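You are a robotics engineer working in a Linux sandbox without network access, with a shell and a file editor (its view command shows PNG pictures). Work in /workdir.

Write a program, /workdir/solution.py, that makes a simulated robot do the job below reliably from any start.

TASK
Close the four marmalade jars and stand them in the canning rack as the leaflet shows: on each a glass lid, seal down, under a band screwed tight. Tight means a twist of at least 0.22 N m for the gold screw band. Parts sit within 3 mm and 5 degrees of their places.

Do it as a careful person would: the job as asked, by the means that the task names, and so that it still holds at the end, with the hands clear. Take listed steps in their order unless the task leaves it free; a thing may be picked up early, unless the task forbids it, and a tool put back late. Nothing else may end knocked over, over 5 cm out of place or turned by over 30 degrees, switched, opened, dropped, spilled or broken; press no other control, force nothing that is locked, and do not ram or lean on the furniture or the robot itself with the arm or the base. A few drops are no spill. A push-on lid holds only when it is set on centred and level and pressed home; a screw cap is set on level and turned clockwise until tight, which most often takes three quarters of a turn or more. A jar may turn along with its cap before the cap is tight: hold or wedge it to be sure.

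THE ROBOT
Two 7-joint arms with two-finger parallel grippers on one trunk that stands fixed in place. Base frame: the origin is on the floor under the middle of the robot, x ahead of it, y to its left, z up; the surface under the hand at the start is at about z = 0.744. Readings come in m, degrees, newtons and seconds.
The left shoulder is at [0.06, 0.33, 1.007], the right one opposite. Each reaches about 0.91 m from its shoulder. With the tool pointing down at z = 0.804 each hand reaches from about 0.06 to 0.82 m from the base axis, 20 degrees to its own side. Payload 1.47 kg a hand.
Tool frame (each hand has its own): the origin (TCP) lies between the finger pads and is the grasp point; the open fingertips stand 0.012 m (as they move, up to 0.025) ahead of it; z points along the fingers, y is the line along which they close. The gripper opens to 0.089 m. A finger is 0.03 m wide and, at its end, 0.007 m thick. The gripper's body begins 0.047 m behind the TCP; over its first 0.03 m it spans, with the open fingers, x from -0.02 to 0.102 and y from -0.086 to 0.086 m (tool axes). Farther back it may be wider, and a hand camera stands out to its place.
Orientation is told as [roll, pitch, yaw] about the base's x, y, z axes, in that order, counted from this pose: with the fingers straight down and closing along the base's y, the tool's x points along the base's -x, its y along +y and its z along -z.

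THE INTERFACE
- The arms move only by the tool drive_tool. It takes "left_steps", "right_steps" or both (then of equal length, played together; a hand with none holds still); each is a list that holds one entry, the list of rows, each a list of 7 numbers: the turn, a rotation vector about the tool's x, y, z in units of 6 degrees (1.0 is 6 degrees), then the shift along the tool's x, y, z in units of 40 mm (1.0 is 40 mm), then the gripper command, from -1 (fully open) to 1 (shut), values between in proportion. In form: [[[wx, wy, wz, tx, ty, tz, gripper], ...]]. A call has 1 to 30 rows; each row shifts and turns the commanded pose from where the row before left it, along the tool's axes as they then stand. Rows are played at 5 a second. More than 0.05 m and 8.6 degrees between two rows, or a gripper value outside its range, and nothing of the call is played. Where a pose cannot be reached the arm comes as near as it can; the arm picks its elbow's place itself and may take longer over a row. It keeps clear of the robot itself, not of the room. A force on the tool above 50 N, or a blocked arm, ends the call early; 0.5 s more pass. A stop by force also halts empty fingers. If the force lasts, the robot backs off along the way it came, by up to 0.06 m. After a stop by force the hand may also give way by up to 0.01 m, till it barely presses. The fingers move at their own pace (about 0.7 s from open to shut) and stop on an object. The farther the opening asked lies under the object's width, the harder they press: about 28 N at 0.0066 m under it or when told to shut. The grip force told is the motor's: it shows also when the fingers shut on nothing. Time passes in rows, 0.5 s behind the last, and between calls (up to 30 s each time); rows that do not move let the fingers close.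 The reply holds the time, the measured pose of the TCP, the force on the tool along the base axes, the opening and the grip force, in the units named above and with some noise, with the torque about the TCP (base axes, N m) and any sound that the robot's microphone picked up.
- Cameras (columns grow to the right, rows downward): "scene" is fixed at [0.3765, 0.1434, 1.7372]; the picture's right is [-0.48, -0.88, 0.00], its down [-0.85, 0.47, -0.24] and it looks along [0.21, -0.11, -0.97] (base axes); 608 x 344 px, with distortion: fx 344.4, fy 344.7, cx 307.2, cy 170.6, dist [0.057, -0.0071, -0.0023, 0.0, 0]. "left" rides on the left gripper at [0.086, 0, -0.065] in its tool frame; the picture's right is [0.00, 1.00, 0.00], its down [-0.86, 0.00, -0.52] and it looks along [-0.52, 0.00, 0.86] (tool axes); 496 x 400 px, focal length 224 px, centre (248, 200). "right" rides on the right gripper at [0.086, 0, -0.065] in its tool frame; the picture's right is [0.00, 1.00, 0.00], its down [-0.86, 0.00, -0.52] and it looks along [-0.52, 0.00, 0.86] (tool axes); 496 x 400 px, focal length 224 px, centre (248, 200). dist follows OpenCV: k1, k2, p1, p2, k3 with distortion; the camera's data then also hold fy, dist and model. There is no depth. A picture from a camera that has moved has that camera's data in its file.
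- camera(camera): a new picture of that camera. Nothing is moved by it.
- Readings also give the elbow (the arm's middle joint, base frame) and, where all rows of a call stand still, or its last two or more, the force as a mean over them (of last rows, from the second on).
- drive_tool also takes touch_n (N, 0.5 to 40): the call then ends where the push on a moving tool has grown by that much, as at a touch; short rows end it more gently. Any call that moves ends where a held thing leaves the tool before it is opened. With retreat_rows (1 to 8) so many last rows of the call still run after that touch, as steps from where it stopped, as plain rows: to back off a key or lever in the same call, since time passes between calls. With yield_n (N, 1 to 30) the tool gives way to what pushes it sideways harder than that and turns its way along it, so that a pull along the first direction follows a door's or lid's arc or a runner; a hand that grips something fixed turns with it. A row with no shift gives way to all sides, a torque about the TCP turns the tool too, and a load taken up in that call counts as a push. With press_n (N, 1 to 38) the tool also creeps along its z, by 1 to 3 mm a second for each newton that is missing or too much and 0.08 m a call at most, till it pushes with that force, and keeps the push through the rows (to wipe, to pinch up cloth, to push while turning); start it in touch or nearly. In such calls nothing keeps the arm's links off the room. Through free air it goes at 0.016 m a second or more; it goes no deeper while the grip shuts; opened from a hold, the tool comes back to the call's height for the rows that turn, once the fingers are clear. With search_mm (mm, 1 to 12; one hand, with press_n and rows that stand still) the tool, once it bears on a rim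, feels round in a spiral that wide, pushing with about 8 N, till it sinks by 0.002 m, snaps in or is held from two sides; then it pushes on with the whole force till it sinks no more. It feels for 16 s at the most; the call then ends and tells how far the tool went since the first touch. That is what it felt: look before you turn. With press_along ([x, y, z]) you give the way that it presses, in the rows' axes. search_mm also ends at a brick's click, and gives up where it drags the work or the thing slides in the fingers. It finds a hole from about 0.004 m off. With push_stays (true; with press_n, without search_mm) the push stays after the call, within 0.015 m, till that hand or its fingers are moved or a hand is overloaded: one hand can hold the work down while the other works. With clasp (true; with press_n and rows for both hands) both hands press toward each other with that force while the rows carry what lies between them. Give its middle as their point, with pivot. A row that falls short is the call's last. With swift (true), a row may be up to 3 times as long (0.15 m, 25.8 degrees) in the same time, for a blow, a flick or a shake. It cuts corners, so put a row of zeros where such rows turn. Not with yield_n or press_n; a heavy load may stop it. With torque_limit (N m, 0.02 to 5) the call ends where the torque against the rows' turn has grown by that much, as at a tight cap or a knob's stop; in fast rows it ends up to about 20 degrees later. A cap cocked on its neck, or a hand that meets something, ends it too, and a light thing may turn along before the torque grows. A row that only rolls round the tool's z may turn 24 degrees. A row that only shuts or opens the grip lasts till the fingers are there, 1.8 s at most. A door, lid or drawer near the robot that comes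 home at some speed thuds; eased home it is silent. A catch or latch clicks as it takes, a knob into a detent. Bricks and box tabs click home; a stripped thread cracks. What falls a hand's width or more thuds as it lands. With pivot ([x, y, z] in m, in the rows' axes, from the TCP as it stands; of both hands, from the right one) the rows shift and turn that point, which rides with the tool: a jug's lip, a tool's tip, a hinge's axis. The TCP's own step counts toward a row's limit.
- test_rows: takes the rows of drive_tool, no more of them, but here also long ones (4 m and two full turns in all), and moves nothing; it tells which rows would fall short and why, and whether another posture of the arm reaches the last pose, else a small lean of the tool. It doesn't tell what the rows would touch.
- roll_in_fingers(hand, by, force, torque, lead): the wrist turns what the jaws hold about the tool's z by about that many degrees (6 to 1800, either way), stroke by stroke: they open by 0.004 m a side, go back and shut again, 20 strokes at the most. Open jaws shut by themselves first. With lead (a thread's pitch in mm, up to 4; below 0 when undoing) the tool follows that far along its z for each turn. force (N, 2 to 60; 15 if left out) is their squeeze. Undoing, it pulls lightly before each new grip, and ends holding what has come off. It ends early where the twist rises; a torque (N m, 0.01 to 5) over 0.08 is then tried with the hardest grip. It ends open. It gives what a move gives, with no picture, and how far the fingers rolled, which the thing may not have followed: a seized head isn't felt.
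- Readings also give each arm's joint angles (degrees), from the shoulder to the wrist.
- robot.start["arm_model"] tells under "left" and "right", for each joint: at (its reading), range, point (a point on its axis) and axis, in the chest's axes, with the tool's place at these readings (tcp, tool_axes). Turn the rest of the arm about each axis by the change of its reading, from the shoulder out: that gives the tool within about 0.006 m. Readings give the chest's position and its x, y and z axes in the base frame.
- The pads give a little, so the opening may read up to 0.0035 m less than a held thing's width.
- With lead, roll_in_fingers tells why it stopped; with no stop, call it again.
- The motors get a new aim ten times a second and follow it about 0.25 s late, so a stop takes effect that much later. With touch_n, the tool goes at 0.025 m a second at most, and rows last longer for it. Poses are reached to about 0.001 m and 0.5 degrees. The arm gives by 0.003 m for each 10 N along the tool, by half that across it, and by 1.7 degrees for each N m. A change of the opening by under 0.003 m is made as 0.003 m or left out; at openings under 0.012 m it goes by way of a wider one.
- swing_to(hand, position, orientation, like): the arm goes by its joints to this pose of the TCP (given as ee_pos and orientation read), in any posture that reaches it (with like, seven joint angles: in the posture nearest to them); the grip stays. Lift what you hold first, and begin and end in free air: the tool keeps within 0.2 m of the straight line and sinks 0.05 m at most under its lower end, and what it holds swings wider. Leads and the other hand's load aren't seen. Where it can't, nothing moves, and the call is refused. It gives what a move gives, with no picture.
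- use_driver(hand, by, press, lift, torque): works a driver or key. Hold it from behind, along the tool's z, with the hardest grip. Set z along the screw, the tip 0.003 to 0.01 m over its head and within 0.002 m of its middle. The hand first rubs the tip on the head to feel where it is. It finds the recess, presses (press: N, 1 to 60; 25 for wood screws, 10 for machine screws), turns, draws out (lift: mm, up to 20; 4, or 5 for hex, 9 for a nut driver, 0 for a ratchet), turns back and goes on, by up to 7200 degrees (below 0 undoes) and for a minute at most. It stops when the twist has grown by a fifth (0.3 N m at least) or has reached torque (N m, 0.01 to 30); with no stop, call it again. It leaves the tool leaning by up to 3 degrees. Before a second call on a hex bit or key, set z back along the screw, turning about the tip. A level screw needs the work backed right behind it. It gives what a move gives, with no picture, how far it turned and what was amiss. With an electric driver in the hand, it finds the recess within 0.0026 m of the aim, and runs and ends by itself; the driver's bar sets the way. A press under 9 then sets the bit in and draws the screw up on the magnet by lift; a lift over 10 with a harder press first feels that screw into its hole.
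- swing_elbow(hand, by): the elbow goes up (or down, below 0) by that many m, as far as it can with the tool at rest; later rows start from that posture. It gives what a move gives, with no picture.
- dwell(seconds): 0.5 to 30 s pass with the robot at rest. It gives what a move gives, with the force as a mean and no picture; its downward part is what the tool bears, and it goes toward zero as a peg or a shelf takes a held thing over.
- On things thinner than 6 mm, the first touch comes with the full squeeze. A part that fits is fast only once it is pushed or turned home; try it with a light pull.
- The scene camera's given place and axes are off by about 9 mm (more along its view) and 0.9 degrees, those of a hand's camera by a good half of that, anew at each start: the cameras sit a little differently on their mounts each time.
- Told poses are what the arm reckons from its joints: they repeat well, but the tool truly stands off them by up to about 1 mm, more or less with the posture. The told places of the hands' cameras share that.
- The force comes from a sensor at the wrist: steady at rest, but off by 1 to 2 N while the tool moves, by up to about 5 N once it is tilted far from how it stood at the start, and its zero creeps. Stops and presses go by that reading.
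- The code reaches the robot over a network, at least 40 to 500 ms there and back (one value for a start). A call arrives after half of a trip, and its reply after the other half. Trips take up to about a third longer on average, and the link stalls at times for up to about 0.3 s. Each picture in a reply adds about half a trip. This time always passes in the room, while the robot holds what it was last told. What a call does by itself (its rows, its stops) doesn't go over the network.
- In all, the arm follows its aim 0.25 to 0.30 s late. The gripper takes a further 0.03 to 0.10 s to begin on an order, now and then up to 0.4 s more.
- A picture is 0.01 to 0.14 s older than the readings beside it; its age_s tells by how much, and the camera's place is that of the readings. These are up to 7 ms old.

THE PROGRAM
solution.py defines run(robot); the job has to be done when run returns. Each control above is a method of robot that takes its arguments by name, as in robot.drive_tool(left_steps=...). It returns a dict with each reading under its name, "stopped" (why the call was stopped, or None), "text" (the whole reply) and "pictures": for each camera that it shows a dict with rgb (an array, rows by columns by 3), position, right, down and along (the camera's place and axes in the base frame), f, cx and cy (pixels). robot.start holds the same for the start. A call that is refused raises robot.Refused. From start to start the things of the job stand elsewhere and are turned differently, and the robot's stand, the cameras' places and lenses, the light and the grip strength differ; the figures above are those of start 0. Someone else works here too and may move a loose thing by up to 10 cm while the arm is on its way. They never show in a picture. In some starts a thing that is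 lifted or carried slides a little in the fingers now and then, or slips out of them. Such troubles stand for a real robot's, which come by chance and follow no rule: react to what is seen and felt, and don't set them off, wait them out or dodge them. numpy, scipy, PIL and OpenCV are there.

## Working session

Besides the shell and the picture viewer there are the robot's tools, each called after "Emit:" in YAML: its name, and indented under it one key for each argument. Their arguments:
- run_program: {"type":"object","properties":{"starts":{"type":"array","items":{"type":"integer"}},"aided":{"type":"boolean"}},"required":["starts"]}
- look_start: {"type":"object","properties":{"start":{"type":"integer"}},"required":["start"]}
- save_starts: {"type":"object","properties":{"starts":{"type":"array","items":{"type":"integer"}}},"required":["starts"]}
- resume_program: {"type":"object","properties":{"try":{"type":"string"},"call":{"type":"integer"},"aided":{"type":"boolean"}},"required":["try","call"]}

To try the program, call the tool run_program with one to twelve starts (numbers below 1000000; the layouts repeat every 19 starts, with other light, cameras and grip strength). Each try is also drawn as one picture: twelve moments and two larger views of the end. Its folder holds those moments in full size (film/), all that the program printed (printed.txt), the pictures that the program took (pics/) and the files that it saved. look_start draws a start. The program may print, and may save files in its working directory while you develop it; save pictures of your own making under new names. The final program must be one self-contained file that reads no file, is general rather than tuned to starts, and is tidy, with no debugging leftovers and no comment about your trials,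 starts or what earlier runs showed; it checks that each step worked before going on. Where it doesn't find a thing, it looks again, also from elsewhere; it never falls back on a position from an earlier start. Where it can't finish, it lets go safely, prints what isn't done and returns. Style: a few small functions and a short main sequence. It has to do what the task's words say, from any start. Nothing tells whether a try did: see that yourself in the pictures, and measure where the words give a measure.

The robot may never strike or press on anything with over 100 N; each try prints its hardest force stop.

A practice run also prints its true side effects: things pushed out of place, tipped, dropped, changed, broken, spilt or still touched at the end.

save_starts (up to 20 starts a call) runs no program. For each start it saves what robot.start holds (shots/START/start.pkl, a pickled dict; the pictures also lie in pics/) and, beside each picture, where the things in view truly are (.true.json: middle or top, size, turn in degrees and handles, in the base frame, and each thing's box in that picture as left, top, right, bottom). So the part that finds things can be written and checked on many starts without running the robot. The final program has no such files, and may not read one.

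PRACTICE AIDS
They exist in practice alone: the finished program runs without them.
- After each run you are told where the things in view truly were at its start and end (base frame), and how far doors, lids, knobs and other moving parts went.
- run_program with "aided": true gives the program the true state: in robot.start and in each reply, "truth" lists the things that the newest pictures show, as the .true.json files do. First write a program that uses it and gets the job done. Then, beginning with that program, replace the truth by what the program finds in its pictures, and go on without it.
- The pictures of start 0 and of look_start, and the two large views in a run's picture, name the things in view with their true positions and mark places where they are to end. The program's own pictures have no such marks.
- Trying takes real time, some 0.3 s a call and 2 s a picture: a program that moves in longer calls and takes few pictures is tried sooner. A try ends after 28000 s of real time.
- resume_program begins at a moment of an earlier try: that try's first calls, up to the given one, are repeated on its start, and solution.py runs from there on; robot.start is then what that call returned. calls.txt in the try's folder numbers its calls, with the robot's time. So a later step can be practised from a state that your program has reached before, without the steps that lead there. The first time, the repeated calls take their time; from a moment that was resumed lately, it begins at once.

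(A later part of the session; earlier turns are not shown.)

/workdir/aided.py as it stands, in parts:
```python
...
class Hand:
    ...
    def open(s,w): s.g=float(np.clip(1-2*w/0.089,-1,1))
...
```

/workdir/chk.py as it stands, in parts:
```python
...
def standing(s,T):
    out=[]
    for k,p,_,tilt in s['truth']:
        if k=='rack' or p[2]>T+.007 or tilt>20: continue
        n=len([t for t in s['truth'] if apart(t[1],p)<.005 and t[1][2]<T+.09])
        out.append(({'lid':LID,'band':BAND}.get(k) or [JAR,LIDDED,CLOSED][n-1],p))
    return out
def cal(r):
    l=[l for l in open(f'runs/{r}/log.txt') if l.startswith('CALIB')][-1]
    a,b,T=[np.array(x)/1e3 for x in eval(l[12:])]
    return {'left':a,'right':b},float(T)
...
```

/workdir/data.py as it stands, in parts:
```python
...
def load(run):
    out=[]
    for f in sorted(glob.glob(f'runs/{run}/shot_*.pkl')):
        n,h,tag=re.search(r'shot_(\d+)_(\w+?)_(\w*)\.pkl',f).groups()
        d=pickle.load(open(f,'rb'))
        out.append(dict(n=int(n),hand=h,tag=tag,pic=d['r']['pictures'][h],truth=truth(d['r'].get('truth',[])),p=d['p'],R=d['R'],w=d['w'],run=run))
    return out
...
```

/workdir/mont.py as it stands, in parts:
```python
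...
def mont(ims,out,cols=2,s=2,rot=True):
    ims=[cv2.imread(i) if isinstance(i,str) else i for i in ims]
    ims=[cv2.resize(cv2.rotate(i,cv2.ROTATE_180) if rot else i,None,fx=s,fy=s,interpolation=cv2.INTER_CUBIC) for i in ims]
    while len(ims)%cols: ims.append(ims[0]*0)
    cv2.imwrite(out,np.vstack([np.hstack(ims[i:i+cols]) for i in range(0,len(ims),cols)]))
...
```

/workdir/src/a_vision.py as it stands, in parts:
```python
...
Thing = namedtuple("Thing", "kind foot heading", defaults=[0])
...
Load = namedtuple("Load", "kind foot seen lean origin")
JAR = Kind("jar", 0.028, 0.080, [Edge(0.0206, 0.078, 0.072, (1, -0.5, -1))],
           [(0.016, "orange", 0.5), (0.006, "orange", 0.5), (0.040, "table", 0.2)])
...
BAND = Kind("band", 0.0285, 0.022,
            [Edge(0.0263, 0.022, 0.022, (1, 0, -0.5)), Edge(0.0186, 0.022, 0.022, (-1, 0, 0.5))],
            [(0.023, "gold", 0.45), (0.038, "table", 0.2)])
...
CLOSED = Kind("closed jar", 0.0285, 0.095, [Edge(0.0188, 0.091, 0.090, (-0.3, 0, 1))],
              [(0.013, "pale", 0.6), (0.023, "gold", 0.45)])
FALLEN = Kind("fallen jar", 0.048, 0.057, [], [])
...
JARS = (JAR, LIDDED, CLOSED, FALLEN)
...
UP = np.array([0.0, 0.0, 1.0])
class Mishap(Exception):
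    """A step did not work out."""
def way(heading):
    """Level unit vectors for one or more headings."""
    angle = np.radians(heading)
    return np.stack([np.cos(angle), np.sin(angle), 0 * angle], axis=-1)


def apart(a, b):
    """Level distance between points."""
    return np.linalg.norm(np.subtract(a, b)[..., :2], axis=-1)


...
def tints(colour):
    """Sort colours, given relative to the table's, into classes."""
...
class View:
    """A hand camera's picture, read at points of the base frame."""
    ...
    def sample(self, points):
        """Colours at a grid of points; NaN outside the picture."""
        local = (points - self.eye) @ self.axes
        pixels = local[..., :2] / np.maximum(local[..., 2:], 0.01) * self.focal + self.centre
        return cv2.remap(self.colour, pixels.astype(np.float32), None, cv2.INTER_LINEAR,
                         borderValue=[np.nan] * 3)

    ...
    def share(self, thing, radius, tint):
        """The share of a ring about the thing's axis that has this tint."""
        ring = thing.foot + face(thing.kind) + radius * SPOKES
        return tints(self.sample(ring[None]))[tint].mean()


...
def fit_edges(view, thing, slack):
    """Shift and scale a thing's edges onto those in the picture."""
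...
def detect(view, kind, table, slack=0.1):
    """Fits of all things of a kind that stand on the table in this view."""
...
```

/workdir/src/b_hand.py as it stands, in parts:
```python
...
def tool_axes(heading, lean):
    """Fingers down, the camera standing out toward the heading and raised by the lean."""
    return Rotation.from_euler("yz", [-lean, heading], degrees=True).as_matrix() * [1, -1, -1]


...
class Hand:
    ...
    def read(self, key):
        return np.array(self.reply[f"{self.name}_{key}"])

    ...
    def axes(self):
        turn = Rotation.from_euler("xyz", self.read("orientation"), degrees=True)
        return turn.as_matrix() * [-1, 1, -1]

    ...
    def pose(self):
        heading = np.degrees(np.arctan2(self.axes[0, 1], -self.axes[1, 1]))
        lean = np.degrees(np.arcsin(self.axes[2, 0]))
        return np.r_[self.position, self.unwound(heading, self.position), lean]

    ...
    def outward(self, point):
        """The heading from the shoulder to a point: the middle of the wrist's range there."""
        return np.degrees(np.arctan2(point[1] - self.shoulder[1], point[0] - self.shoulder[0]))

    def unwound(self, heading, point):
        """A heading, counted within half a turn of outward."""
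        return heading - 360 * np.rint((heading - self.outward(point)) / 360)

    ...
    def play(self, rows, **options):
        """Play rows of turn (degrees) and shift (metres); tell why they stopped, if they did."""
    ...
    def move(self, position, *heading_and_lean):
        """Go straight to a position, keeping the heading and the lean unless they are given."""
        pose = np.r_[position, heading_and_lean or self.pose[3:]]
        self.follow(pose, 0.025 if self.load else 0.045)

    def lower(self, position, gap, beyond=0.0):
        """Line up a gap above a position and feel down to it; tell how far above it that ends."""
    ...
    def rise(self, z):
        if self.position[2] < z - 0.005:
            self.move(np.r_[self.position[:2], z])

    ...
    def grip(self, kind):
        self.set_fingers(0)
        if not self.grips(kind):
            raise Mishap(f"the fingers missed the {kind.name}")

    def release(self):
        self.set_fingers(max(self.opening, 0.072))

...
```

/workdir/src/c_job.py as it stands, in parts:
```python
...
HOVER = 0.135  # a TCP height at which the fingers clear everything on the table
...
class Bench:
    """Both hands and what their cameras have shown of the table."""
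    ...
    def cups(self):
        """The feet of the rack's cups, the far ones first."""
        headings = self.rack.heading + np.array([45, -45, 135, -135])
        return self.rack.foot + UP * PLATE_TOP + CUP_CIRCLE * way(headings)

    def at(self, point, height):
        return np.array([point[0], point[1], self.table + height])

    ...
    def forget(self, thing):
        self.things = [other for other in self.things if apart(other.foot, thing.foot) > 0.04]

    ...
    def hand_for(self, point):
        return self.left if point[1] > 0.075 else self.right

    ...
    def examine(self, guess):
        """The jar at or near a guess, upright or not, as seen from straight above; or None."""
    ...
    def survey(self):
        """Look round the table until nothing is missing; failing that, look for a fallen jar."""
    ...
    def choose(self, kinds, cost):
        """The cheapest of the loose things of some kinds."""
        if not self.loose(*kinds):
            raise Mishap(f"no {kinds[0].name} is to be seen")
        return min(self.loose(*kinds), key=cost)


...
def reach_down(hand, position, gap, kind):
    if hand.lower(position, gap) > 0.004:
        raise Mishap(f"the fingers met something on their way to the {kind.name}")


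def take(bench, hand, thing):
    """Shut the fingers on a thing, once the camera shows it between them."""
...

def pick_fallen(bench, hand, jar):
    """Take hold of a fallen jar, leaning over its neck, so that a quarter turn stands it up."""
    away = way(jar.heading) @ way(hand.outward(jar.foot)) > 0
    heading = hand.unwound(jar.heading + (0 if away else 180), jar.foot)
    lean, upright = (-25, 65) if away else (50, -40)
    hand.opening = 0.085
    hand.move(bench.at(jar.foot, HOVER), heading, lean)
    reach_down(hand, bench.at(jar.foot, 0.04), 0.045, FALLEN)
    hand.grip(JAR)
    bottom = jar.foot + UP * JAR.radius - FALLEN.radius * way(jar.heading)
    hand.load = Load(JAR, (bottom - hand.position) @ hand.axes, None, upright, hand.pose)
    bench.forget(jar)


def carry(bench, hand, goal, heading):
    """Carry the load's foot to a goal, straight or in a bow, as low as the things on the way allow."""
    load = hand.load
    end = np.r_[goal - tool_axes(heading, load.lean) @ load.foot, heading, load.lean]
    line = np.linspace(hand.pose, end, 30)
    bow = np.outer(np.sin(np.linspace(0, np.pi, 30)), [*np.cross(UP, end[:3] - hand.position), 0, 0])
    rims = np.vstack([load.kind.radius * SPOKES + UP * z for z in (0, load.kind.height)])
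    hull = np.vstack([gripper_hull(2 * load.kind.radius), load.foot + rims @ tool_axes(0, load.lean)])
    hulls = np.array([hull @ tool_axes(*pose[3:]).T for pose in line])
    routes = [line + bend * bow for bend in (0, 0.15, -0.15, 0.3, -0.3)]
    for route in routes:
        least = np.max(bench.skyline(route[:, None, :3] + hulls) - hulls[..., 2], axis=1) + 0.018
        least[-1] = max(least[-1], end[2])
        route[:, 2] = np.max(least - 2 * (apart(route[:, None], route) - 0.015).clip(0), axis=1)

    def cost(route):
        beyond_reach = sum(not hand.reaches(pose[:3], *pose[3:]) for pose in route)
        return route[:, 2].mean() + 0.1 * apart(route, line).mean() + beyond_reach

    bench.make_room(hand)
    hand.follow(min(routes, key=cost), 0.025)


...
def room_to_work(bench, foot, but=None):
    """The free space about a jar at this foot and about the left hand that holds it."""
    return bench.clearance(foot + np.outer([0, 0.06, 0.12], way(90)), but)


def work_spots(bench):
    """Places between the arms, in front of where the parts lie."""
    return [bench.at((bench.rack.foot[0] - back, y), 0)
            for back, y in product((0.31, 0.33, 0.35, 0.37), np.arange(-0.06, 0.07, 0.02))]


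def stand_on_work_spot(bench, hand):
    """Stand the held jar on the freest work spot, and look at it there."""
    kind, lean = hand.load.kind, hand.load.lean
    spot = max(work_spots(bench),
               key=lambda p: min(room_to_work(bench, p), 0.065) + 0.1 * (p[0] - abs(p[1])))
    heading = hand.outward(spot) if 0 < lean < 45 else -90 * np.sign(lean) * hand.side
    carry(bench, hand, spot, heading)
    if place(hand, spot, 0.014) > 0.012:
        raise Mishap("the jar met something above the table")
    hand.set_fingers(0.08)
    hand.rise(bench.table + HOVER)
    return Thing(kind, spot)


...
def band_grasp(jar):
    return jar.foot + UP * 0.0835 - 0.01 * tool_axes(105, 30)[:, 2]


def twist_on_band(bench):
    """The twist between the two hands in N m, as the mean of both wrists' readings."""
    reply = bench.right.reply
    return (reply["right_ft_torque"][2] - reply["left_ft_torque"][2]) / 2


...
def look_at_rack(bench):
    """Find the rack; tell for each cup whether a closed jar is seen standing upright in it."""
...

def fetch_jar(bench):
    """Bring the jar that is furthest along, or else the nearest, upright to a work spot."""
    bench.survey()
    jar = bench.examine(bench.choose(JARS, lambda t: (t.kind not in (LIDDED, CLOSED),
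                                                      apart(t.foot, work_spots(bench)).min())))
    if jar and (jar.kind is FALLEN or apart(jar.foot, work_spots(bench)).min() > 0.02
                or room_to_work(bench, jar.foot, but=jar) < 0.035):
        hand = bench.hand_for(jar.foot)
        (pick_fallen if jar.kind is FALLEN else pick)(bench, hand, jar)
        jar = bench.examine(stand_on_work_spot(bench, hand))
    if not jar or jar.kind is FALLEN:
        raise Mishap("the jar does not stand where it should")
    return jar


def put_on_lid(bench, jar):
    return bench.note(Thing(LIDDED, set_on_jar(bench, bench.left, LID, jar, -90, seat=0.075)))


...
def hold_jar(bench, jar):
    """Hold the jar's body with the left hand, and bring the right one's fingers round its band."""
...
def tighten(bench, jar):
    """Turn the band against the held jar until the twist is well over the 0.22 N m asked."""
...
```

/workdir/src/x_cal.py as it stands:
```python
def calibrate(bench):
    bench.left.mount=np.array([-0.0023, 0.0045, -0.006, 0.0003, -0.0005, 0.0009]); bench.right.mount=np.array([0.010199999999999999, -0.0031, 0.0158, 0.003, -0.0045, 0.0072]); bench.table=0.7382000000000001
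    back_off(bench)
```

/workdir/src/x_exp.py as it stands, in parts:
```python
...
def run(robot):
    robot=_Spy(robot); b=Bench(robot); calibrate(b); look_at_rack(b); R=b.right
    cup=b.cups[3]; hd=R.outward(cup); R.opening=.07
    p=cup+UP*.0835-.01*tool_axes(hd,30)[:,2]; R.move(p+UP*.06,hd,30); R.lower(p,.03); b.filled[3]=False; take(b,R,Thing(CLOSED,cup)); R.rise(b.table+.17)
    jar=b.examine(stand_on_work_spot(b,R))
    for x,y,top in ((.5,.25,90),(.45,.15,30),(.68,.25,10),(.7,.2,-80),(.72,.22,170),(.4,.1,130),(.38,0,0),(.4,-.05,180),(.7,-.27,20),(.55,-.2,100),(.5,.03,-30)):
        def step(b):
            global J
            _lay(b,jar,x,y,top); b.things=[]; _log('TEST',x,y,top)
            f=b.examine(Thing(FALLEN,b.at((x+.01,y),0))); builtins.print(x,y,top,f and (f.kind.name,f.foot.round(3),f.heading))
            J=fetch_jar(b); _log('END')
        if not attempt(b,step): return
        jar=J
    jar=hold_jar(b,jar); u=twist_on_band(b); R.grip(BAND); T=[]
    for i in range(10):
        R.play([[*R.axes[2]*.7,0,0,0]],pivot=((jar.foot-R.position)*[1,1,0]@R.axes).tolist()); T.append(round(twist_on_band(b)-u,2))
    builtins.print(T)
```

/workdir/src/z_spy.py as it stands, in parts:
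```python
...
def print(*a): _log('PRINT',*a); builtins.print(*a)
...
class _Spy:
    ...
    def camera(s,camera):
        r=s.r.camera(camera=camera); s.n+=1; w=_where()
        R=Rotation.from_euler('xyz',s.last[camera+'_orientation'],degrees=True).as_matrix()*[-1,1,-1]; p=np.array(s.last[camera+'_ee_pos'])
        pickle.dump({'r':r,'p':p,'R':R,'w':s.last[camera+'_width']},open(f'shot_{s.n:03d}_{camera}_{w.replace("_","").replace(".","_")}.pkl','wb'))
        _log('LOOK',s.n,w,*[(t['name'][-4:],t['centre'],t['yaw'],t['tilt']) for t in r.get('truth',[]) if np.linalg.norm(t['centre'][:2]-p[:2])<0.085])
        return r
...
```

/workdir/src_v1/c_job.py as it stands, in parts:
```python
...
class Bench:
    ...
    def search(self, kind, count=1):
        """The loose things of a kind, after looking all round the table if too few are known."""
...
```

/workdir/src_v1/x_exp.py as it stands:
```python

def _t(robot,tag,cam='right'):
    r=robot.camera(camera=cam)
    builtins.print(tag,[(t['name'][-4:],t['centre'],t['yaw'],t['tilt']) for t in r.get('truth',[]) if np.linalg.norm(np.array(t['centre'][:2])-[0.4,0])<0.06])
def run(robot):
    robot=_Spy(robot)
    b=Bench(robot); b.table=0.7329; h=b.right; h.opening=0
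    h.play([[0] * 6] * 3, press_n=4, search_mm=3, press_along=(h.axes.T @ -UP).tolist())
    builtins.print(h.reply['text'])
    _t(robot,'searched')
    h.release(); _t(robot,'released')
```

```bash
cd /workdir && cat mont.py; python3 - <<'E'
from mont import mont
import cv2
mont([cv2.imread(f'shots/{i}/pics/000_scene.png') for i in range(19)],'v/a.png',4,0.6)
E
grep -n "hold_jar" runs/019_start17/log.txt | grep "^[0-9]*:r" | grep -v tighten | sed -E 's/ F .* ey / ey /' | cut -c1-170 | grep confirm
```

```text
import cv2,sys,numpy as np
def mont(ims,out,cols=2,s=2,rot=True):
    ims=[cv2.imread(i) if isinstance(i,str) else i for i in ims]
    ims=[cv2.resize(cv2.rotate(i,cv2.ROTATE_180) if rot else i,None,fx=s,fy=s,interpolation=cv2.INTER_CUBIC) for i in ims]
    while len(ims)%cols: ims.append(ims[0]*0)
    cv2.imwrite(out,np.vstack([np.hstack(ims[i:i+cols]) for i in range(0,len(ims),cols)]))
if __name__=='__main__':
    mont(sys.argv[4:],sys.argv[1],int(sys.argv[2]),float(sys.argv[3]))
141:r 260.3 hold_jar.confirm [0.3294, -0.0744, 0.8874] [0.1, 29.8, -75.0] ey -0.47 [90, -33, -61, 155, 0, 33, -74]  
143:r 262.6 hold_jar.confirm.move [0.3677, -0.0651, 0.8985] [0.1, 29.8, -75.0] ey -0.45 [98, -29, -69, 147, 3, 36, -77]  
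144:r 263.5 hold_jar.confirm [0.3672, -0.065, 0.8984] [0.1, 29.8, -75.0] ey -0.45 [98, -29, -68, 147, 3, 36, -77]  
146:r 266.1 hold_jar.confirm.move [0.2907, -0.0844, 0.8984] [0.2, 29.8, -75.0] ey -0.5 [80, -40, -50, 161, -3, 36, -68]  
147:r 267.1 hold_jar.confirm [0.2907, -0.0844, 0.8984] [0.1, 29.8, -75.0] ey -0.5 [80, -40, -50, 161, -3, 36, -69]  
153:r 279.1 hold_jar.confirm [0.2907, -0.0844, 0.8984] [0.1, 29.8, -75.0] ey -0.5 [80, -40, -50, 161, -3, 36, -69]  
312:r 511.9 hold_jar.confirm [0.3283, -0.0762, 0.8868] [0.0, 30.0, -75.1] ey -0.53 [100, -48, -73, 154, -28, 37, -54]  
318:r 524.1 hold_jar.confirm [0.3283, -0.0761, 0.8868] [0.0, 30.0, -75.1] ey -0.53 [100, -48, -73, 154, -28, 37, -54]  
320:r 526.5 hold_jar.confirm.move [0.3667, -0.0654, 0.8967] [-0.1, 30.0, -75.1] ey -0.51 [107, -46, -78, 146, -25, 39, -56]  
321:r 527.4 hold_jar.confirm [0.3663, -0.0654, 0.8966] [0.0, 30.0, -75.1] ey -0.51 [107, -46, -78, 146, -25, 39, -56]  
323:r 530.1 hold_jar.confirm.move [0.2899, -0.0867, 0.8968] [0.1, 30.0, -75.1] ey -0.55 [91, -52, -64, 160, -28, 40, -50]  
324:r 531.1 hold_jar.confirm [0.2902, -0.0866, 0.8967] [0.0, 30.0, -75.1] ey -0.55 [91, -52, -65, 160, -28, 40, -51]  
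443:r 734.6 hold_jar.confirm [0.372, -0.0745, 0.8863] [-0.2, 30.1, -74.9] ey -0.4 [90, -19, -63, 146, 20, 38, -92]  
449:r 746.7 hold_jar.confirm [0.372, -0.0744, 0.8863] [-0.2, 30.1, -74.9] ey -0.4 [90, -19, -63, 146, 20, 38, -92]  
569:r 928.3 hold_jar.confirm [0.369, -0.0748, 0.8869] [0.0, 30.2, -75.5] ey -0.4 [86, -18, -57, 147, 23, 38, -94]  
571:r 930.5 hold_jar.confirm.move [0.408, -0.0643, 0.8974] [-0.1, 30.1, -75.4] ey -0.35 [95, -9, -68, 138, 31, 43, -100]  
572:r 931.5 hold_jar.confirm [0.4081, -0.0647, 0.8974] [0.0, 30.2, -75.5] ey -0.36 [95, -10, -68, 138, 31, 43, -100]  
574:r 934.0 hold_jar.confirm.move [0.3298, -0.0853, 0.8966] [0.1, 30.2, -75.4] ey -0.44 [76, -28, -48, 155, 14, 37, -85]  
575:r 934.9 hold_jar.confirm [0.3302, -0.0854, 0.8965] [0.0, 30.2, -75.5] ey -0.44 [76, -28, -48, 155, 14, 37, -85]  
581:r 947.2 hold_jar.confirm [0.3302, -0.0853, 0.8965] [0.0, 30.2, -75.5] ey -0.44 [76, -28, -48, 155, 14, 37, -85]  
```

View /workdir/v/a.png

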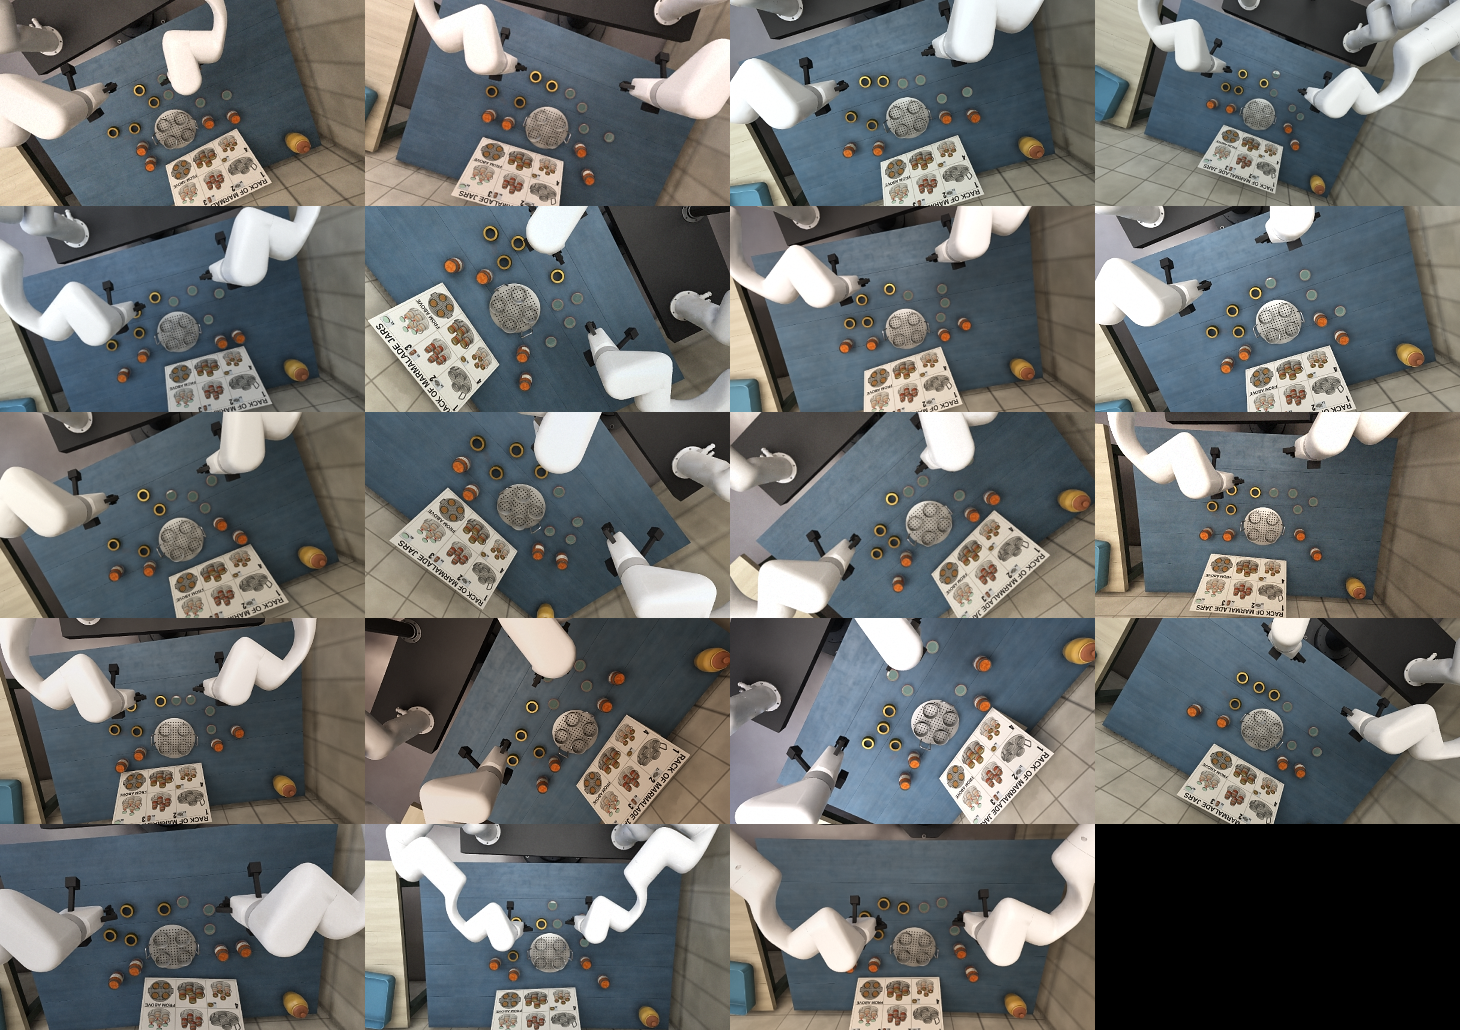

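```bash
cd /workdir && export OMP_NUM_THREADS=1 && python3 - <<'E'
s=open('src/c_job.py').read()
old=s[s.index('def pick_fallen'):s.index('def carry')]
new='''def pick_fallen(bench, hand, jar):
    """Take hold of a fallen jar: as it lies, or on a work spot so that a quarter turn rights it."""
    neck_away = way(jar.heading) @ way(hand.outward(jar.foot)) > 0
    heading = hand.unwound(jar.heading + (0 if neck_away else 180), jar.foot)
    lean, final_lean, foot = 20, 20, jar.foot
    if on_work_spot(bench, jar):
        lean, final_lean = (-25, 65) if neck_away else (50, -40)
        foot = jar.foot + UP * JAR.radius - FALLEN.radius * way(jar.heading)
    hand.opening = 0.085
    hand.move(bench.at(jar.foot, HOVER), heading, lean)
    reach_down(hand, bench.at(jar.foot, 0.04), 0.045, FALLEN)
    hand.grip(JAR)
    hand.load = Load(JAR, (foot - hand.position) @ hand.axes, None, final_lean, hand.pose)
    bench.forget(jar)


'''
s=s.replace(old,new)
s=s.replace('''def stand_on_work_spot(bench, hand):
    """Stand the held jar on the freest work spot, and look at it there."""''','''def on_work_spot(bench, jar):
    return (apart(jar.foot, work_spots(bench)).min() < 0.02
            and room_to_work(bench, jar.foot, but=jar) > 0.035)


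def set_on_work_spot(bench, hand):
    """Set the held jar down on the freest work spot; give the jar as it should then be."""''')
old=s[s.index('def fetch_jar'):s.index('def put_on_lid')]
new='''def fetch_jar(bench):
    """Bring the jar that is furthest along, or else the nearest, upright to a work spot."""
    bench.survey()
    guess = bench.choose(JARS, lambda t: (t.kind is JAR, apart(t.foot, work_spots(bench)).min()))
    for _ in range(4):
        jar = bench.examine(guess)
        if not jar:
            break
        if jar.kind is not FALLEN and on_work_spot(bench, jar):
            return jar
        hand = bench.hand_for(jar.foot)
        (pick_fallen if jar.kind is FALLEN else pick)(bench, hand, jar)
        guess = set_on_work_spot(bench, hand)
    raise Mishap("the jar does not stand where it should")


'''
s=s.replace(old,new)
open('src/c_job.py','w').write(s)
s=open('src/x_exp.py').read().replace('stand_on_work_spot','set_on_work_spot').replace("((.5,.25,90),(.45,.15,30),(.68,.25,10),(.7,.2,-80),(.72,.22,170),(.4,.1,130),(.38,0,0),(.4,-.05,180),(.7,-.27,20),(.55,-.2,100),(.5,.03,-30))","((.5,.25,90),(.68,.25,10),(.7,.2,-80),(.72,.22,170),(.38,0,0),(.4,-.05,180),(.7,-.27,20),(.55,-.2,200),(.42,.03,120))")
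open('src/x_exp.py','w').write(s)
E
cat > t5.py <<'E'
from chk import *
from mont import mont
r='019_start17'; S=load(r); M,T=cal(r); ims=[]
for s in S:
    if 'holdjar' not in s['tag']: continue
    v=View(s['pic'],M[s['hand']]); tr=[p for k,p in standing(s,T) if k is CLOSED and apart(p,s['p'])<.15]
    f=fit_edges(v,Thing(CLOSED,np.r_[tr[0][:2],T]),.1)
    print(s['n'],len([g for g in detect(v,CLOSED,T) if apart(g.foot,tr[0])<.01]),((f.foot-tr[0])*1e3).round(1),array(f[1:]),array([v.share(Thing(CLOSED,f.foot),a*f.scale,b) for a,b,_ in CLOSED.tints]))
    if len(ims)<16:
        p=tr[0]; x,y=np.meshgrid(*[np.arange(-.04,.04,.0004)]*2)
        c_=v.sample(np.dstack([p[0]+x,p[1]+y,T+.0905+0*x])); t=tints(c_)
        im=np.nan_to_num(c_*110).clip(0,255).astype(np.uint8)[...,::-1].copy()
        cl=np.zeros_like(im); cl[t['table']]=(90,90,90); cl[t['pale']]+=np.uint8((160,0,0)); cl[t['gold']]+=np.uint8((0,160,0)); cl[t['orange']]+=np.uint8((0,0,160))
        ims+= [im,cl]
mont(ims,'v/a.png',8,1)
E
python3 t5.py; ./mkexp 019_start15 x_exp
```

```text
28 0 [1.  0.2 0.8] [0.935 0.617] [1.    0.633]
29 0 [ 7.3 -5.1  0.8] [0.98 0.35] [1.    0.267]
30 1 [ 0.5 -0.5  0.8] [0.988 1.   ] [1. 1.]
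31 1 [-0.4 -0.5 -0.2] [0.992 1.   ] [1. 1.]
53 1 [ 0.3 -0.2  0.8] [0.937 0.683] [1.  0.6]
54 0 [ 0.2  0.1 -0.2] [0.932 0.65 ] [1.    0.583]
55 0 [ 7.  -0.7 -0.2] [1.059 0.25 ] [1.    0.417]
56 1 [-0.3 -0.  -0.2] [0.994 1.   ] [1. 1.]
70 1 [0.5 0.  0.8] [0.944 0.667] [1.    0.633]
71 1 [ 0.1 -0.5  0.8] [0.949 0.667] [1.    0.683]
85 0 [ 0.3 -0.1  0.8] [0.935 0.6  ] [1.    0.617]
86 0 [ 5.2 -0.7  0.8] [1.132 0.433] [1.    0.233]
87 1 [-0.5 -0.5  0.8] [0.991 1.   ] [1. 1.]
88 1 [-0.3 -0.6  0.8] [0.991 0.983] [1. 1.]
```

View /workdir/v/a.png

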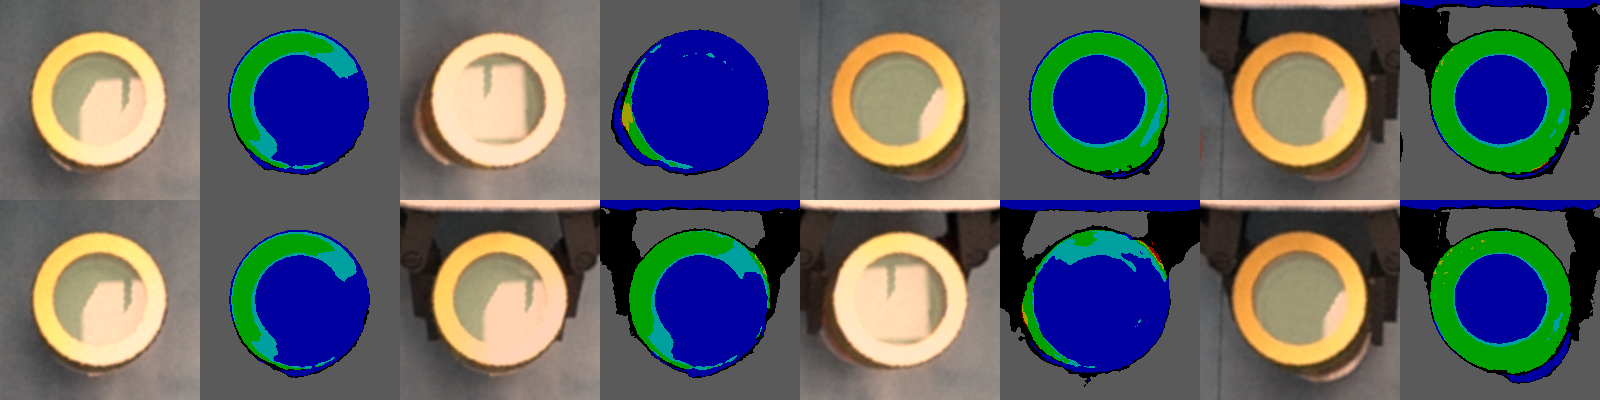

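Emit:
resume_program:
  try: "019_start15"
  call: 495
  aided: true

```text
start 15: the program ran to its end; ended at 1965 s after 588 calls; force stops 0; side effects: yd band2 is still touched; yd marmalade4 is still touched; picture: runs/022_start15/film.png
truly, at the start (base frame, m): canning rack middle [0.74, -0.055, 0.766], turned -88.0 degrees; marmalade jar middle [0.775, 0.22, 0.778], turned -98.0 degrees; glass jar lid middle [0.572, -0.033, 0.745], turned -105.0 degrees; marmalade jar middle [0.8, 0.127, 0.778], turned -93.0 degrees; glass jar lid middle [0.707, 0.111, 0.745], turned -74.0 degrees; marmalade jar middle [0.82, -0.226, 0.778], turned -71.0 degrees; glass jar lid middle [0.584, 0.148, 0.745], turned -103.0 degrees; marmalade jar middle [0.863, -0.36, 0.778], turned -44.0 degrees; glass jar lid middle [0.651, 0.232, 0.745], turned -85.0 degrees; gold screw band middle [0.569, -0.119, 0.749], turned -93.0 degrees; gold screw band middle [0.723, -0.236, 0.749], turned -92.0 degrees; gold screw band middle [0.603, -0.285, 0.749], turned -54.0 degrees; gold screw band middle [0.587, -0.198, 0.749], turned -85.0 degrees
truly, at the end (base frame, m): canning rack middle [0.74, -0.055, 0.766], turned -88.0 degrees; marmalade jar middle [0.789, -0.1, 0.782], turned 82.0 degrees; glass jar lid middle [0.693, -0.01, 0.824], turned 65.0 degrees; marmalade jar middle [0.785, -0.007, 0.782], turned 131.0 degrees; glass jar lid middle [0.789, -0.1, 0.824], turned 142.0 degrees; marmalade jar middle [0.693, -0.01, 0.782], turned -173.0 degrees; glass jar lid middle [0.785, -0.007, 0.824], turned 120.0 degrees; marmalade jar middle [0.43, 0.001, 0.778], turned 55.0 degrees; glass jar lid middle [0.43, 0.001, 0.82], turned -36.0 degrees; gold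 screw band middle [0.693, -0.01, 0.822], turned -14.0 degrees; gold screw band middle [0.43, 0.001, 0.818], turned -125.0 degrees; gold screw band middle [0.789, -0.1, 0.822], turned 64.0 degrees; gold screw band middle [0.785, -0.007, 0.822], turned 43.0 degrees
0.5 0.25 90 ('fallen jar', array([0.499, 0.245, 0.738]), 90)
0.68 0.25 10 ('fallen jar', array([0.674, 0.249, 0.738]), 10)
0.7 0.2 -80 ('fallen jar', array([0.701, 0.203, 0.738]), 280)
0.72 0.22 170 ('fallen jar', array([0.724, 0.218, 0.738]), 170)
0.38 0 0 ('fallen jar', array([0.378, 0.   , 0.738]), 0)
0.4 -0.05 180 ('fallen jar', array([ 0.403, -0.05 ,  0.738]), 180)
0.7 -0.27 20 ('fallen jar', array([ 0.697, -0.272,  0.738]), 20)
0.55 -0.2 200 ('fallen jar', array([ 0.551, -0.2  ,  0.738]), 200)
0.42 0.03 120 ('fallen jar', array([0.42 , 0.028, 0.738]), 120)
[-0.16, -0.12, -0.08, -0.09, -0.05, -0.01, -0.04, -0.02, -0.01, -0.01]
```

```bash
cd /workdir && python3 - <<'E'
import re
L=open('runs/022_start15/log.txt').read().split('\n')
for h,f in (('l ',max),('r ',min)):
    print(f([(float(m.group(1)),l.split()[2]) for l in L if l[:2]==h and 'fetch' in l and (m:=re.search(r' ey (\S+)',l))]))
print([l[l.index("['"):] for l in L if l.endswith("']")])
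E
cp src/x_exp.py src/x_fall.py
cat > src/x_exp.py <<'E'

def run(robot):
    robot=_Spy(robot); b=Bench(robot); calibrate(b); look_at_rack(b); R=b.right
    cup=b.cups[3]; hd=R.outward(cup); R.opening=.07
    p=cup+UP*.0835-.01*tool_axes(hd,30)[:,2]; R.move(p+UP*.06,hd,30); R.lower(p,.03); b.filled[3]=False; take(b,R,Thing(CLOSED,cup)); R.rise(b.table+.17)
    jar=b.examine(set_on_work_spot(b,R))
    jar=hold_jar(b,jar); u=twist_on_band(b); R.grip(BAND); a=0
    def yaws():
        t=robot.r.camera(camera='right')['truth']
        return [(x['name'][-4:],x['yaw']) for x in t if apart(x['centre'],jar.foot)<.02]
    builtins.print(round(twist_on_band(b)-u,2),yaws())
    for d,n in ((1,20),(-1,24),(1,40)):
        T=[]
        for i in range(n):
            R.play([[*-d*R.axes[2]*.5,0,0,0]],pivot=((jar.foot-R.position)*[1,1,0]@R.axes).tolist()); a+=d*.5
            T.append(f'{a}/{R.pose[3]-b.left.pose[3]:.1f}:{twist_on_band(b)-u:.2f}')
            if twist_on_band(b)-u>.55 and d>0: break
        builtins.print(*T,yaws())
E
./mkexp 019_start15 x_exp; grep -B1 TWIST_ON runs/019_start15/log.txt | tail -22 | sed -E 's/ F .* Tz/ Tz/; s/ ey .*\]//' | cut -c1-190
```

```text
(0.39, 'step.fetch_jar.pick_fallen.reach_down.lower.move')
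(-0.53, 'step.fetch_jar.set_on_work_spot.rise.move')
[]
r 478.4 tighten.twist [0.425, -0.0023, 0.8307] [0.2, 30.0, -93.5] Tz -0.43 0.4 w 0.0556  
TWIST_ON_BAND 0.415
r 479.3 tighten.twist [0.4246, -0.0025, 0.8308] [0.2, 30.1, -94.1] Tz -0.49 0.46 w 0.0556  
TWIST_ON_BAND 0.475
--
r 659.4 hold_jar.reach_down.lower [0.4329, -0.0037, 0.8312] [0.0, 30.3, -75.2] Tz -0.01 0.05 w 0.0775  
TWIST_ON_BAND 0.03
--
r 664.7 tighten.twist [0.432, -0.0039, 0.8313] [-0.1, 30.2, -79.5] Tz -0.13 0.19 w 0.0559  
TWIST_ON_BAND 0.16
r 665.6 tighten.twist [0.4317, -0.004, 0.8313] [-0.1, 30.3, -80.0] Tz -0.49 0.5 w 0.0559  
TWIST_ON_BAND 0.495
--
r 841.6 hold_jar.reach_down.lower [0.4354, -0.0033, 0.8301] [0.1, 30.1, -74.9] Tz -0.09 0.06 w 0.0775  
TWIST_ON_BAND 0.075
--
r 845.7 tighten.twist [0.4346, -0.003, 0.83] [-0.1, 30.0, -77.2] Tz -0.13 0.16 w 0.0564  
TWIST_ON_BAND 0.145
r 846.5 tighten.twist [0.4343, -0.003, 0.83] [0.0, 30.0, -77.7] Tz -0.43 0.44 w 0.0564  
TWIST_ON_BAND 0.435
r 847.4 tighten.twist [0.4342, -0.0031, 0.83] [0.0, 30.0, -78.4] Tz -0.55 0.52 w 0.0564  
TWIST_ON_BAND 0.535
```

Emit:
resume_program:
  try: "019_start15"
  call: 495
  aided: true

```text
start 15: the program ran to its end; ended at 990 s after 101 calls; force stops 0; side effects: yd band2 is still touched; yd marmalade4 is still touched; picture: runs/023_start15/film.png
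truly, at the start (base frame, m): canning rack middle [0.74, -0.055, 0.766], turned -88.0 degrees; marmalade jar middle [0.775, 0.22, 0.778], turned -98.0 degrees; glass jar lid middle [0.572, -0.033, 0.745], turned -105.0 degrees; marmalade jar middle [0.8, 0.127, 0.778], turned -93.0 degrees; glass jar lid middle [0.707, 0.111, 0.745], turned -74.0 degrees; marmalade jar middle [0.82, -0.226, 0.778], turned -71.0 degrees; glass jar lid middle [0.584, 0.148, 0.745], turned -103.0 degrees; marmalade jar middle [0.863, -0.36, 0.778], turned -44.0 degrees; glass jar lid middle [0.651, 0.232, 0.745], turned -85.0 degrees; gold screw band middle [0.569, -0.119, 0.749], turned -93.0 degrees; gold screw band middle [0.723, -0.236, 0.749], turned -92.0 degrees; gold screw band middle [0.603, -0.285, 0.749], turned -54.0 degrees; gold screw band middle [0.587, -0.198, 0.749], turned -85.0 degrees
truly, at the end (base frame, m): canning rack middle [0.74, -0.055, 0.766], turned -88.0 degrees; marmalade jar middle [0.789, -0.1, 0.782], turned 82.0 degrees; glass jar lid middle [0.693, -0.01, 0.824], turned 65.0 degrees; marmalade jar middle [0.785, -0.007, 0.782], turned 131.0 degrees; glass jar lid middle [0.789, -0.1, 0.824], turned 142.0 degrees; marmalade jar middle [0.693, -0.01, 0.782], turned -173.0 degrees; glass jar lid middle [0.785, -0.007, 0.824], turned 120.0 degrees; glass jar lid middle [0.432, 0.0, 0.821], turned 143.0 degrees; gold screw band middle [0.693, -0.01, 0.822], turned -14.0 degrees; gold screw band middle [0.432, 0.0, 0.819], turned 44.0 degrees; gold screw band middle [0.789, -0.1, 0.822], turned 64.0 degrees; gold screw band middle [0.785, -0.007, 0.822], turned 43.0 degrees
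0.01 [(' lid', 145.0), ('band', 48.0)]
0.5/14.9:0.04 1.0/14.6:0.21 1.5/14.0:0.28 2.0/13.5:0.20 2.5/13.0:0.22 3.0/12.6:0.36 3.5/12.2:0.28 4.0/11.9:0.47 4.5/11.6:0.47 5.0/11.1:0.56 [(' lid', 143.0), ('band', 44.0)]
4.5/11.2:0.33 4.0/11.5:0.24 3.5/11.6:0.18 3.0/11.9:-0.18 2.5/12.1:-0.06 2.0/12.5:-0.43 1.5/12.9:-0.49 1.0/13.2:-0.43 0.5/13.6:-0.36 0.0/14.8:-0.25 -0.5/15.1:-0.18 -1.0/15.9:-0.18 -1.5/16.2:-0.17 -2.0/16.8:-0.12 -2.5/17.3:-0.10 -3.0/18.1:-0.07 -3.5/18.6:-0.03 -4.0/19.1:-0.04 -4.5/19.5:-0.06 -5.0/20.0:-0.05 -5.5/20.5:-0.06 -6.0/21.1:-0.01 -6.5/21.6:0.01 -7.0/22.2:-0.04 [(' lid', 145.0), ('band', 56.0)]
-6.5/22.0:0.12 -6.0/21.3:0.12 -5.5/20.9:0.11 -5.0/20.4:0.07 -4.5/19.9:0.07 -4.0/19.5:0.06 -3.5/18.6:0.04 -3.0/18.1:0.02 -2.5/17.7:0.03 -2.0/17.3:0.06 -1.5/16.9:0.05 -1.0/16.3:0.12 -0.5/16.0:0.11 0.0/15.2:0.18 0.5/15.0:0.15 1.0/14.4:0.24 1.5/14.2:0.20 2.0/13.6:0.17 2.5/13.2:0.33 3.0/12.8:0.39 3.5/12.3:0.44 4.0/12.0:0.48 4.5/11.6:0.47 5.0/11.0:0.54 5.5/10.6:0.56 [(' lid', 143.0), ('band', 44.0)]
```

```bash
cd /workdir && n=$(grep -n "hold_jar.reach_down.lower " runs/019_start15/log.txt | tail -1 | cut -d: -f1); sed -n "$((n-6)),$((n+32))p" runs/019_start15/log.txt | sed -E 's/ ey [^]]*\]//' | cut -c1-230; echo; grep -n "" runs/023*/log.txt | sed -n 38,75p | grep -v TWIST | sed -E 's/ ey [^]]*\]//' | cut -c1-200
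```

```text
l 833.2 hold_jar.grip.set_fingers [0.4335, 0.0142, 0.7801] [0.2, -45.3, -90.2] F [0.6, 0.3, 0.6] Tz -0.05 0.04 w 0.0556  
r 834.0 hold_jar.confirm [0.4531, -0.0749, 0.8883] [0.1, 30.1, -74.9] F [0.6, 0.7, -1.1] Tz -0.06 0.04 w 0.0775  
LOOK 74 hold_jar.confirm (' jar', [0.433, 0.002, 0.778], -62.0, 0) (' lid', [0.433, 0.002, 0.82], -153.0, 0) ('band', [0.433, 0.002, 0.818], 113.0, 0)
r 836.6 hold_jar.move [0.4349, -0.0032, 0.878] [0.1, 30.1, -74.9] F [0.4, 0.7, -1.3] Tz -0.06 0.01 w 0.0775  
r 837.8 hold_jar.reach_down.lower.move [0.4346, -0.0032, 0.863] [0.0, 30.1, -74.9] F [0.7, 0.8, -1.0] Tz -0.07 0.04 w 0.0775  
r 839.1 hold_jar.reach_down.lower.move [0.4352, -0.0031, 0.8563] [0.1, 30.1, -74.9] F [0.8, 1.0, -1.1] Tz -0.05 0.05 w 0.0775  
r 841.6 hold_jar.reach_down.lower [0.4354, -0.0033, 0.8301] [0.1, 30.1, -74.9] F [0.8, 0.7, -1.1] Tz -0.09 0.06 w 0.0775  
TWIST_ON_BAND 0.075
r 843.4 tighten.grip.set_fingers [0.4353, -0.0034, 0.8301] [-0.2, 30.1, -75.0] F [-1.3, -0.8, -0.4] Tz -0.1 0.12 w 0.0564  
r 844.8 tighten.twist [0.4349, -0.0033, 0.8301] [-0.1, 30.0, -76.7] F [0.0, 0.0, -0.5] Tz 0.1 -0.07 w 0.0564 stopped in row 3 (right hand): the torque grew by the amount asked 
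r 845.7 tighten.twist [0.4346, -0.003, 0.83] [-0.1, 30.0, -77.2] F [0.0, 0.1, -0.7] Tz -0.13 0.16 w 0.0564  
TWIST_ON_BAND 0.145
r 846.5 tighten.twist [0.4343, -0.003, 0.83] [0.0, 30.0, -77.7] F [1.1, 0.4, -0.9] Tz -0.43 0.44 w 0.0564  
TWIST_ON_BAND 0.435
r 847.4 tighten.twist [0.4342, -0.0031, 0.83] [0.0, 30.0, -78.4] F [1.3, 0.4, -0.9] Tz -0.55 0.52 w 0.0564  
TWIST_ON_BAND 0.535
r 848.3 stand_in_rack.take [0.4342, -0.0031, 0.83] [0.0, 29.9, -78.4] F [1.2, 0.3, -0.4] Tz -0.55 0.56 w 0.0564  
LOOK 75 stand_in_rack.take (' jar', [0.433, 0.003, 0.778], -64.0, 0) (' lid', [0.433, 0.003, 0.82], -155.0, 0) ('band', [0.433, 0.003, 0.818], 109.0, 0)
r 849.3 stand_in_rack.take.grip.set_fingers [0.4341, -0.0031, 0.83] [0.0, 29.9, -78.5] F [1.2, 0.7, -0.5] Tz -0.52 0.51 w 0.0564  
SIGHT ('closed jar', array([-41.1,   0.3,  82.6]), None, None)
l 850.4 stand_in_rack.set_fingers [0.4336, 0.0148, 0.7804] [0.2, -45.3, -90.5] F [0.3, 0.0, 0.0] Tz -0.02 0.06 w 0.0853  
l 852.1 stand_in_rack.move [0.4339, 0.0621, 0.8686] [0.2, -45.3, -90.4] F [0.7, -0.5, -0.2] Tz -0.07 0.06 w 0.0853  
l 853.5 stand_in_rack.carry.make_room.rest.rise.move [0.4342, 0.0618, 0.917] [-0.3, -45.5, -90.5] F [0.0, 0.0, -0.2] Tz 0.01 0.06 w 0.0853  
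l 855.8 stand_in_rack.carry.make_room.rest [0.5005, 0.301, 0.9385] [0.1, -0.3, 180.0] F [0.5, -0.4, 0.1] Tz 0.01 0.05 w 0.0853  
r 859.6 stand_in_rack.carry [0.6319, -0.1284, 0.9026] [-0.2, 29.8, -161.1] F [0.5, 0.6, -4.3] Tz 0.02 -0.05 w 0.0564  
r 860.5 stand_in_rack [0.6316, -0.1286, 0.9024] [-0.2, 29.8, -161.1] F [0.5, 0.6, -4.4] Tz 0.02 -0.06 w 0.0564  
LOOK 76 stand_in_rack (' jar', [0.637, -0.127, 0.851], -146.0, 0) (' lid', [0.637, -0.127, 0.893], 123.0, 0) ('band', [0.637, -0.127, 0.891], 27.0, 0)
SIGHT ('closed jar', array([-40.8,   0.8,  82.4]), array([-41.6,   0. ,  81.9]), array([-41.1,   0.3,  82.6]))
r 862.5 stand_in_rack.place.move [0.6894, -0.1027, 0.9021] [0.2, 29.8, -161.2] F [-0.1, 1.4, -4.2] Tz 0.02 -0.1 w 0.0564  
r 863.9 stand_in_rack.place.lower.move [0.6906, -0.106, 0.8761] [0.2, 29.7, -161.2] F [0.4, 0.5, -4.2] Tz 0.01 -0.04 w 0.0564  
r 865.2 stand_in_rack.place.lower.move [0.6899, -0.1046, 0.8681] [-0.4, 29.5, -161.5] F [0.4, 0.6, -4.4] Tz 0.02 -0.06 w 0.0564  
r 868.8 stand_in_rack.place.lower [0.6903, -0.1044, 0.8341] [-0.2, 29.7, -161.4] F [0.5, 0.7, -3.5] Tz 0.02 -0.06 w 0.0564 stopped in row 15 (right hand): the force on the tool changed by as much as was asked 
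PLACE ('closed jar', np.float64(0.1), array([ 694.4, -103. ,  742.2]), array([0.1, 0.3, 0.1]))
r 870.0 stand_in_rack.release.set_fingers [0.6905, -0.1044, 0.8341] [-0.2, 29.7, -161.4] F [0.4, 0.6, -0.7] Tz 0.02 -0.05 w 0.072  
r 871.6 stand_in_rack.rise.move [0.6902, -0.1043, 0.8888] [-0.2, 29.7, -161.4] F [0.6, 0.9, -0.7] Tz 0.01 -0.07 w 0.072  
r 873.1 finish.look_at_rack.hover.move [0.6629, -0.0704, 0.9179] [0.2, 30.1, -156.6] F [0.8, 0.5, -1.1] Tz 0.01 -0.04 w 0.072  
r 874.0 finish.look_at_rack [0.6628, -0.0708, 0.9175] [0.2, 30.0, -156.6] F [0.5, 0.5, -0.9] Tz 0.02 -0.05 w 0.072  
LOOK 77 finish.look_at_rack ('rack', [0.74, -0.055, 0.766], -88.0, 0) (' lid', [0.693, -0.01, 0.824], 65.0, 0) (' jar', [0.693, -0.01, 0.782], -173.0, 0) (' jar', [0.696, -0.103, 0.782], -146.0, 0) (' lid', [0.696, -0.103, 0.824],
r 875.9 finish.rest [0.4997, -0.3002, 0.9381] [-0.1, 0.3, 179.9] F [0.7, 0.2, -0.6] Tz 0.01 -0.02 w 0.072  

38:r 933.3  [0.4332, -0.0056, 0.8556] [0.3, 30.1, -74.6] F [0.5, 0.6, -0.6] Tz -0.01 0.02 w 0.0772  
39:r 935.7 lower [0.4336, -0.0058, 0.8299] [0.3, 30.1, -74.6] F [0.3, 0.8, -0.4] Tz -0.01 0.02 w 0.0772  
41:r 937.3 set_fingers [0.4331, -0.0061, 0.8303] [0.1, 30.1, -74.7] F [-0.3, 0.5, -0.4] Tz -0.02 0.04 w 0.0567  
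43:r 938.4 run [0.4331, -0.006, 0.8303] [0.1, 30.0, -75.0] F [-0.1, 0.6, -0.5] Tz -0.05 0.05 w 0.0567  
46:r 939.3 run [0.4333, -0.0056, 0.8302] [0.1, 30.0, -75.3] F [-0.4, 0.6, -0.7] Tz -0.19 0.25 w 0.0567  
49:r 940.1 run [0.433, -0.0059, 0.8303] [0.1, 30.0, -75.9] F [-0.3, 0.3, -0.7] Tz -0.29 0.31 w 0.0567  
52:r 941.0 run [0.4329, -0.0061, 0.8303] [0.1, 30.0, -76.4] F [-0.1, 0.7, -0.7] Tz -0.19 0.24 w 0.0567  
55:r 941.9 run [0.4327, -0.0061, 0.8302] [0.1, 30.0, -76.9] F [0.2, 0.8, -0.8] Tz -0.22 0.26 w 0.0567  
58:r 942.7 run [0.4328, -0.0058, 0.8302] [0.1, 29.9, -77.3] F [-0.4, 0.2, -0.8] Tz -0.38 0.38 w 0.0567  
61:r 943.6 run [0.4327, -0.006, 0.8303] [0.1, 29.9, -77.7] F [-0.4, 0.3, -0.7] Tz -0.3 0.3 w 0.0567  
64:r 944.5 run [0.433, -0.0055, 0.8302] [0.1, 29.9, -78.0] F [-0.7, -0.4, -0.6] Tz -0.47 0.51 w 0.0567  
67:r 945.3 run [0.4322, -0.0058, 0.8303] [0.2, 29.9, -78.3] F [-1.0, -0.8, -1.0] Tz -0.47 0.51 w 0.0567  
70:r 946.2 run [0.4321, -0.0059, 0.8305] [0.1, 29.8, -78.8] F [-0.8, -0.6, -0.7] Tz -0.55 0.59 w 0.0567  
73:r 947.3 run [0.4325, -0.0057, 0.8304] [0.3, 29.9, -78.6] F [-0.4, -0.3, -0.7] Tz -0.36 0.34 w 0.0567  
```

```bash
cd /workdir && cat > src/x_exp.py <<'E'

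def run(robot):
    robot=_Spy(robot); b=Bench(robot); calibrate(b); look_at_rack(b); R=b.right
    cup=b.cups[3]; hd=R.outward(cup); R.opening=.07
    p=cup+UP*.0835-.01*tool_axes(hd,30)[:,2]; R.move(p+UP*.06,hd,30); R.lower(p,.03); b.filled[3]=False; take(b,R,Thing(CLOSED,cup)); R.rise(b.table+.17)
    jar=b.examine(set_on_work_spot(b,R))
    jar=hold_jar(b,jar); u=twist_on_band(b); R.grip(BAND)
    def gap():
        t={x['name'][-3:]:x['yaw'] for x in robot.r.camera(camera='right')['truth'] if apart(x['centre'],jar.foot)<.02}
        return (t['lid']-t['and'])%360
    def steps(d,n,top=9):
        T=[]
        for i in range(n):
            R.play([[*-d*R.axes[2],0,0,0]],pivot=((jar.foot-R.position)*[1,1,0]@R.axes).tolist())
            T.append(f'{twist_on_band(b)-u:.2f}')
            if 'crack' in R.reply['text']: T.append('CRACK')
            if twist_on_band(b)-u>top: break
        return ' '.join(T)
    def regrip(): R.release(); R.move(band_grasp(jar),105,30); R.grip(BAND)
    builtins.print('first',gap(),steps(-1,6),gap())
    for k in range(4):
        R.release(); R.move(band_grasp(jar),105,30); tighten(b,jar); t=twist_on_band(b)-u; g=gap(); regrip()
        builtins.print('prog',round(t,2),g,gap(),'|',steps(-1,7+k),gap())
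    regrip(); builtins.print('slow',steps(1,20,.5),gap()); regrip(); builtins.print('  back',gap(),steps(-1,8),gap())
    regrip()
    for k in range(6): builtins.print('strip',steps(1,5),gap(),R.reply['right_ft_torque'],round(R.pose[3]-b.left.pose[3],1))
    regrip(); builtins.print('  back',gap(),steps(-1,16),gap())
E
./mkexp 019_start15 x_exp
```

```text
(no output)
```

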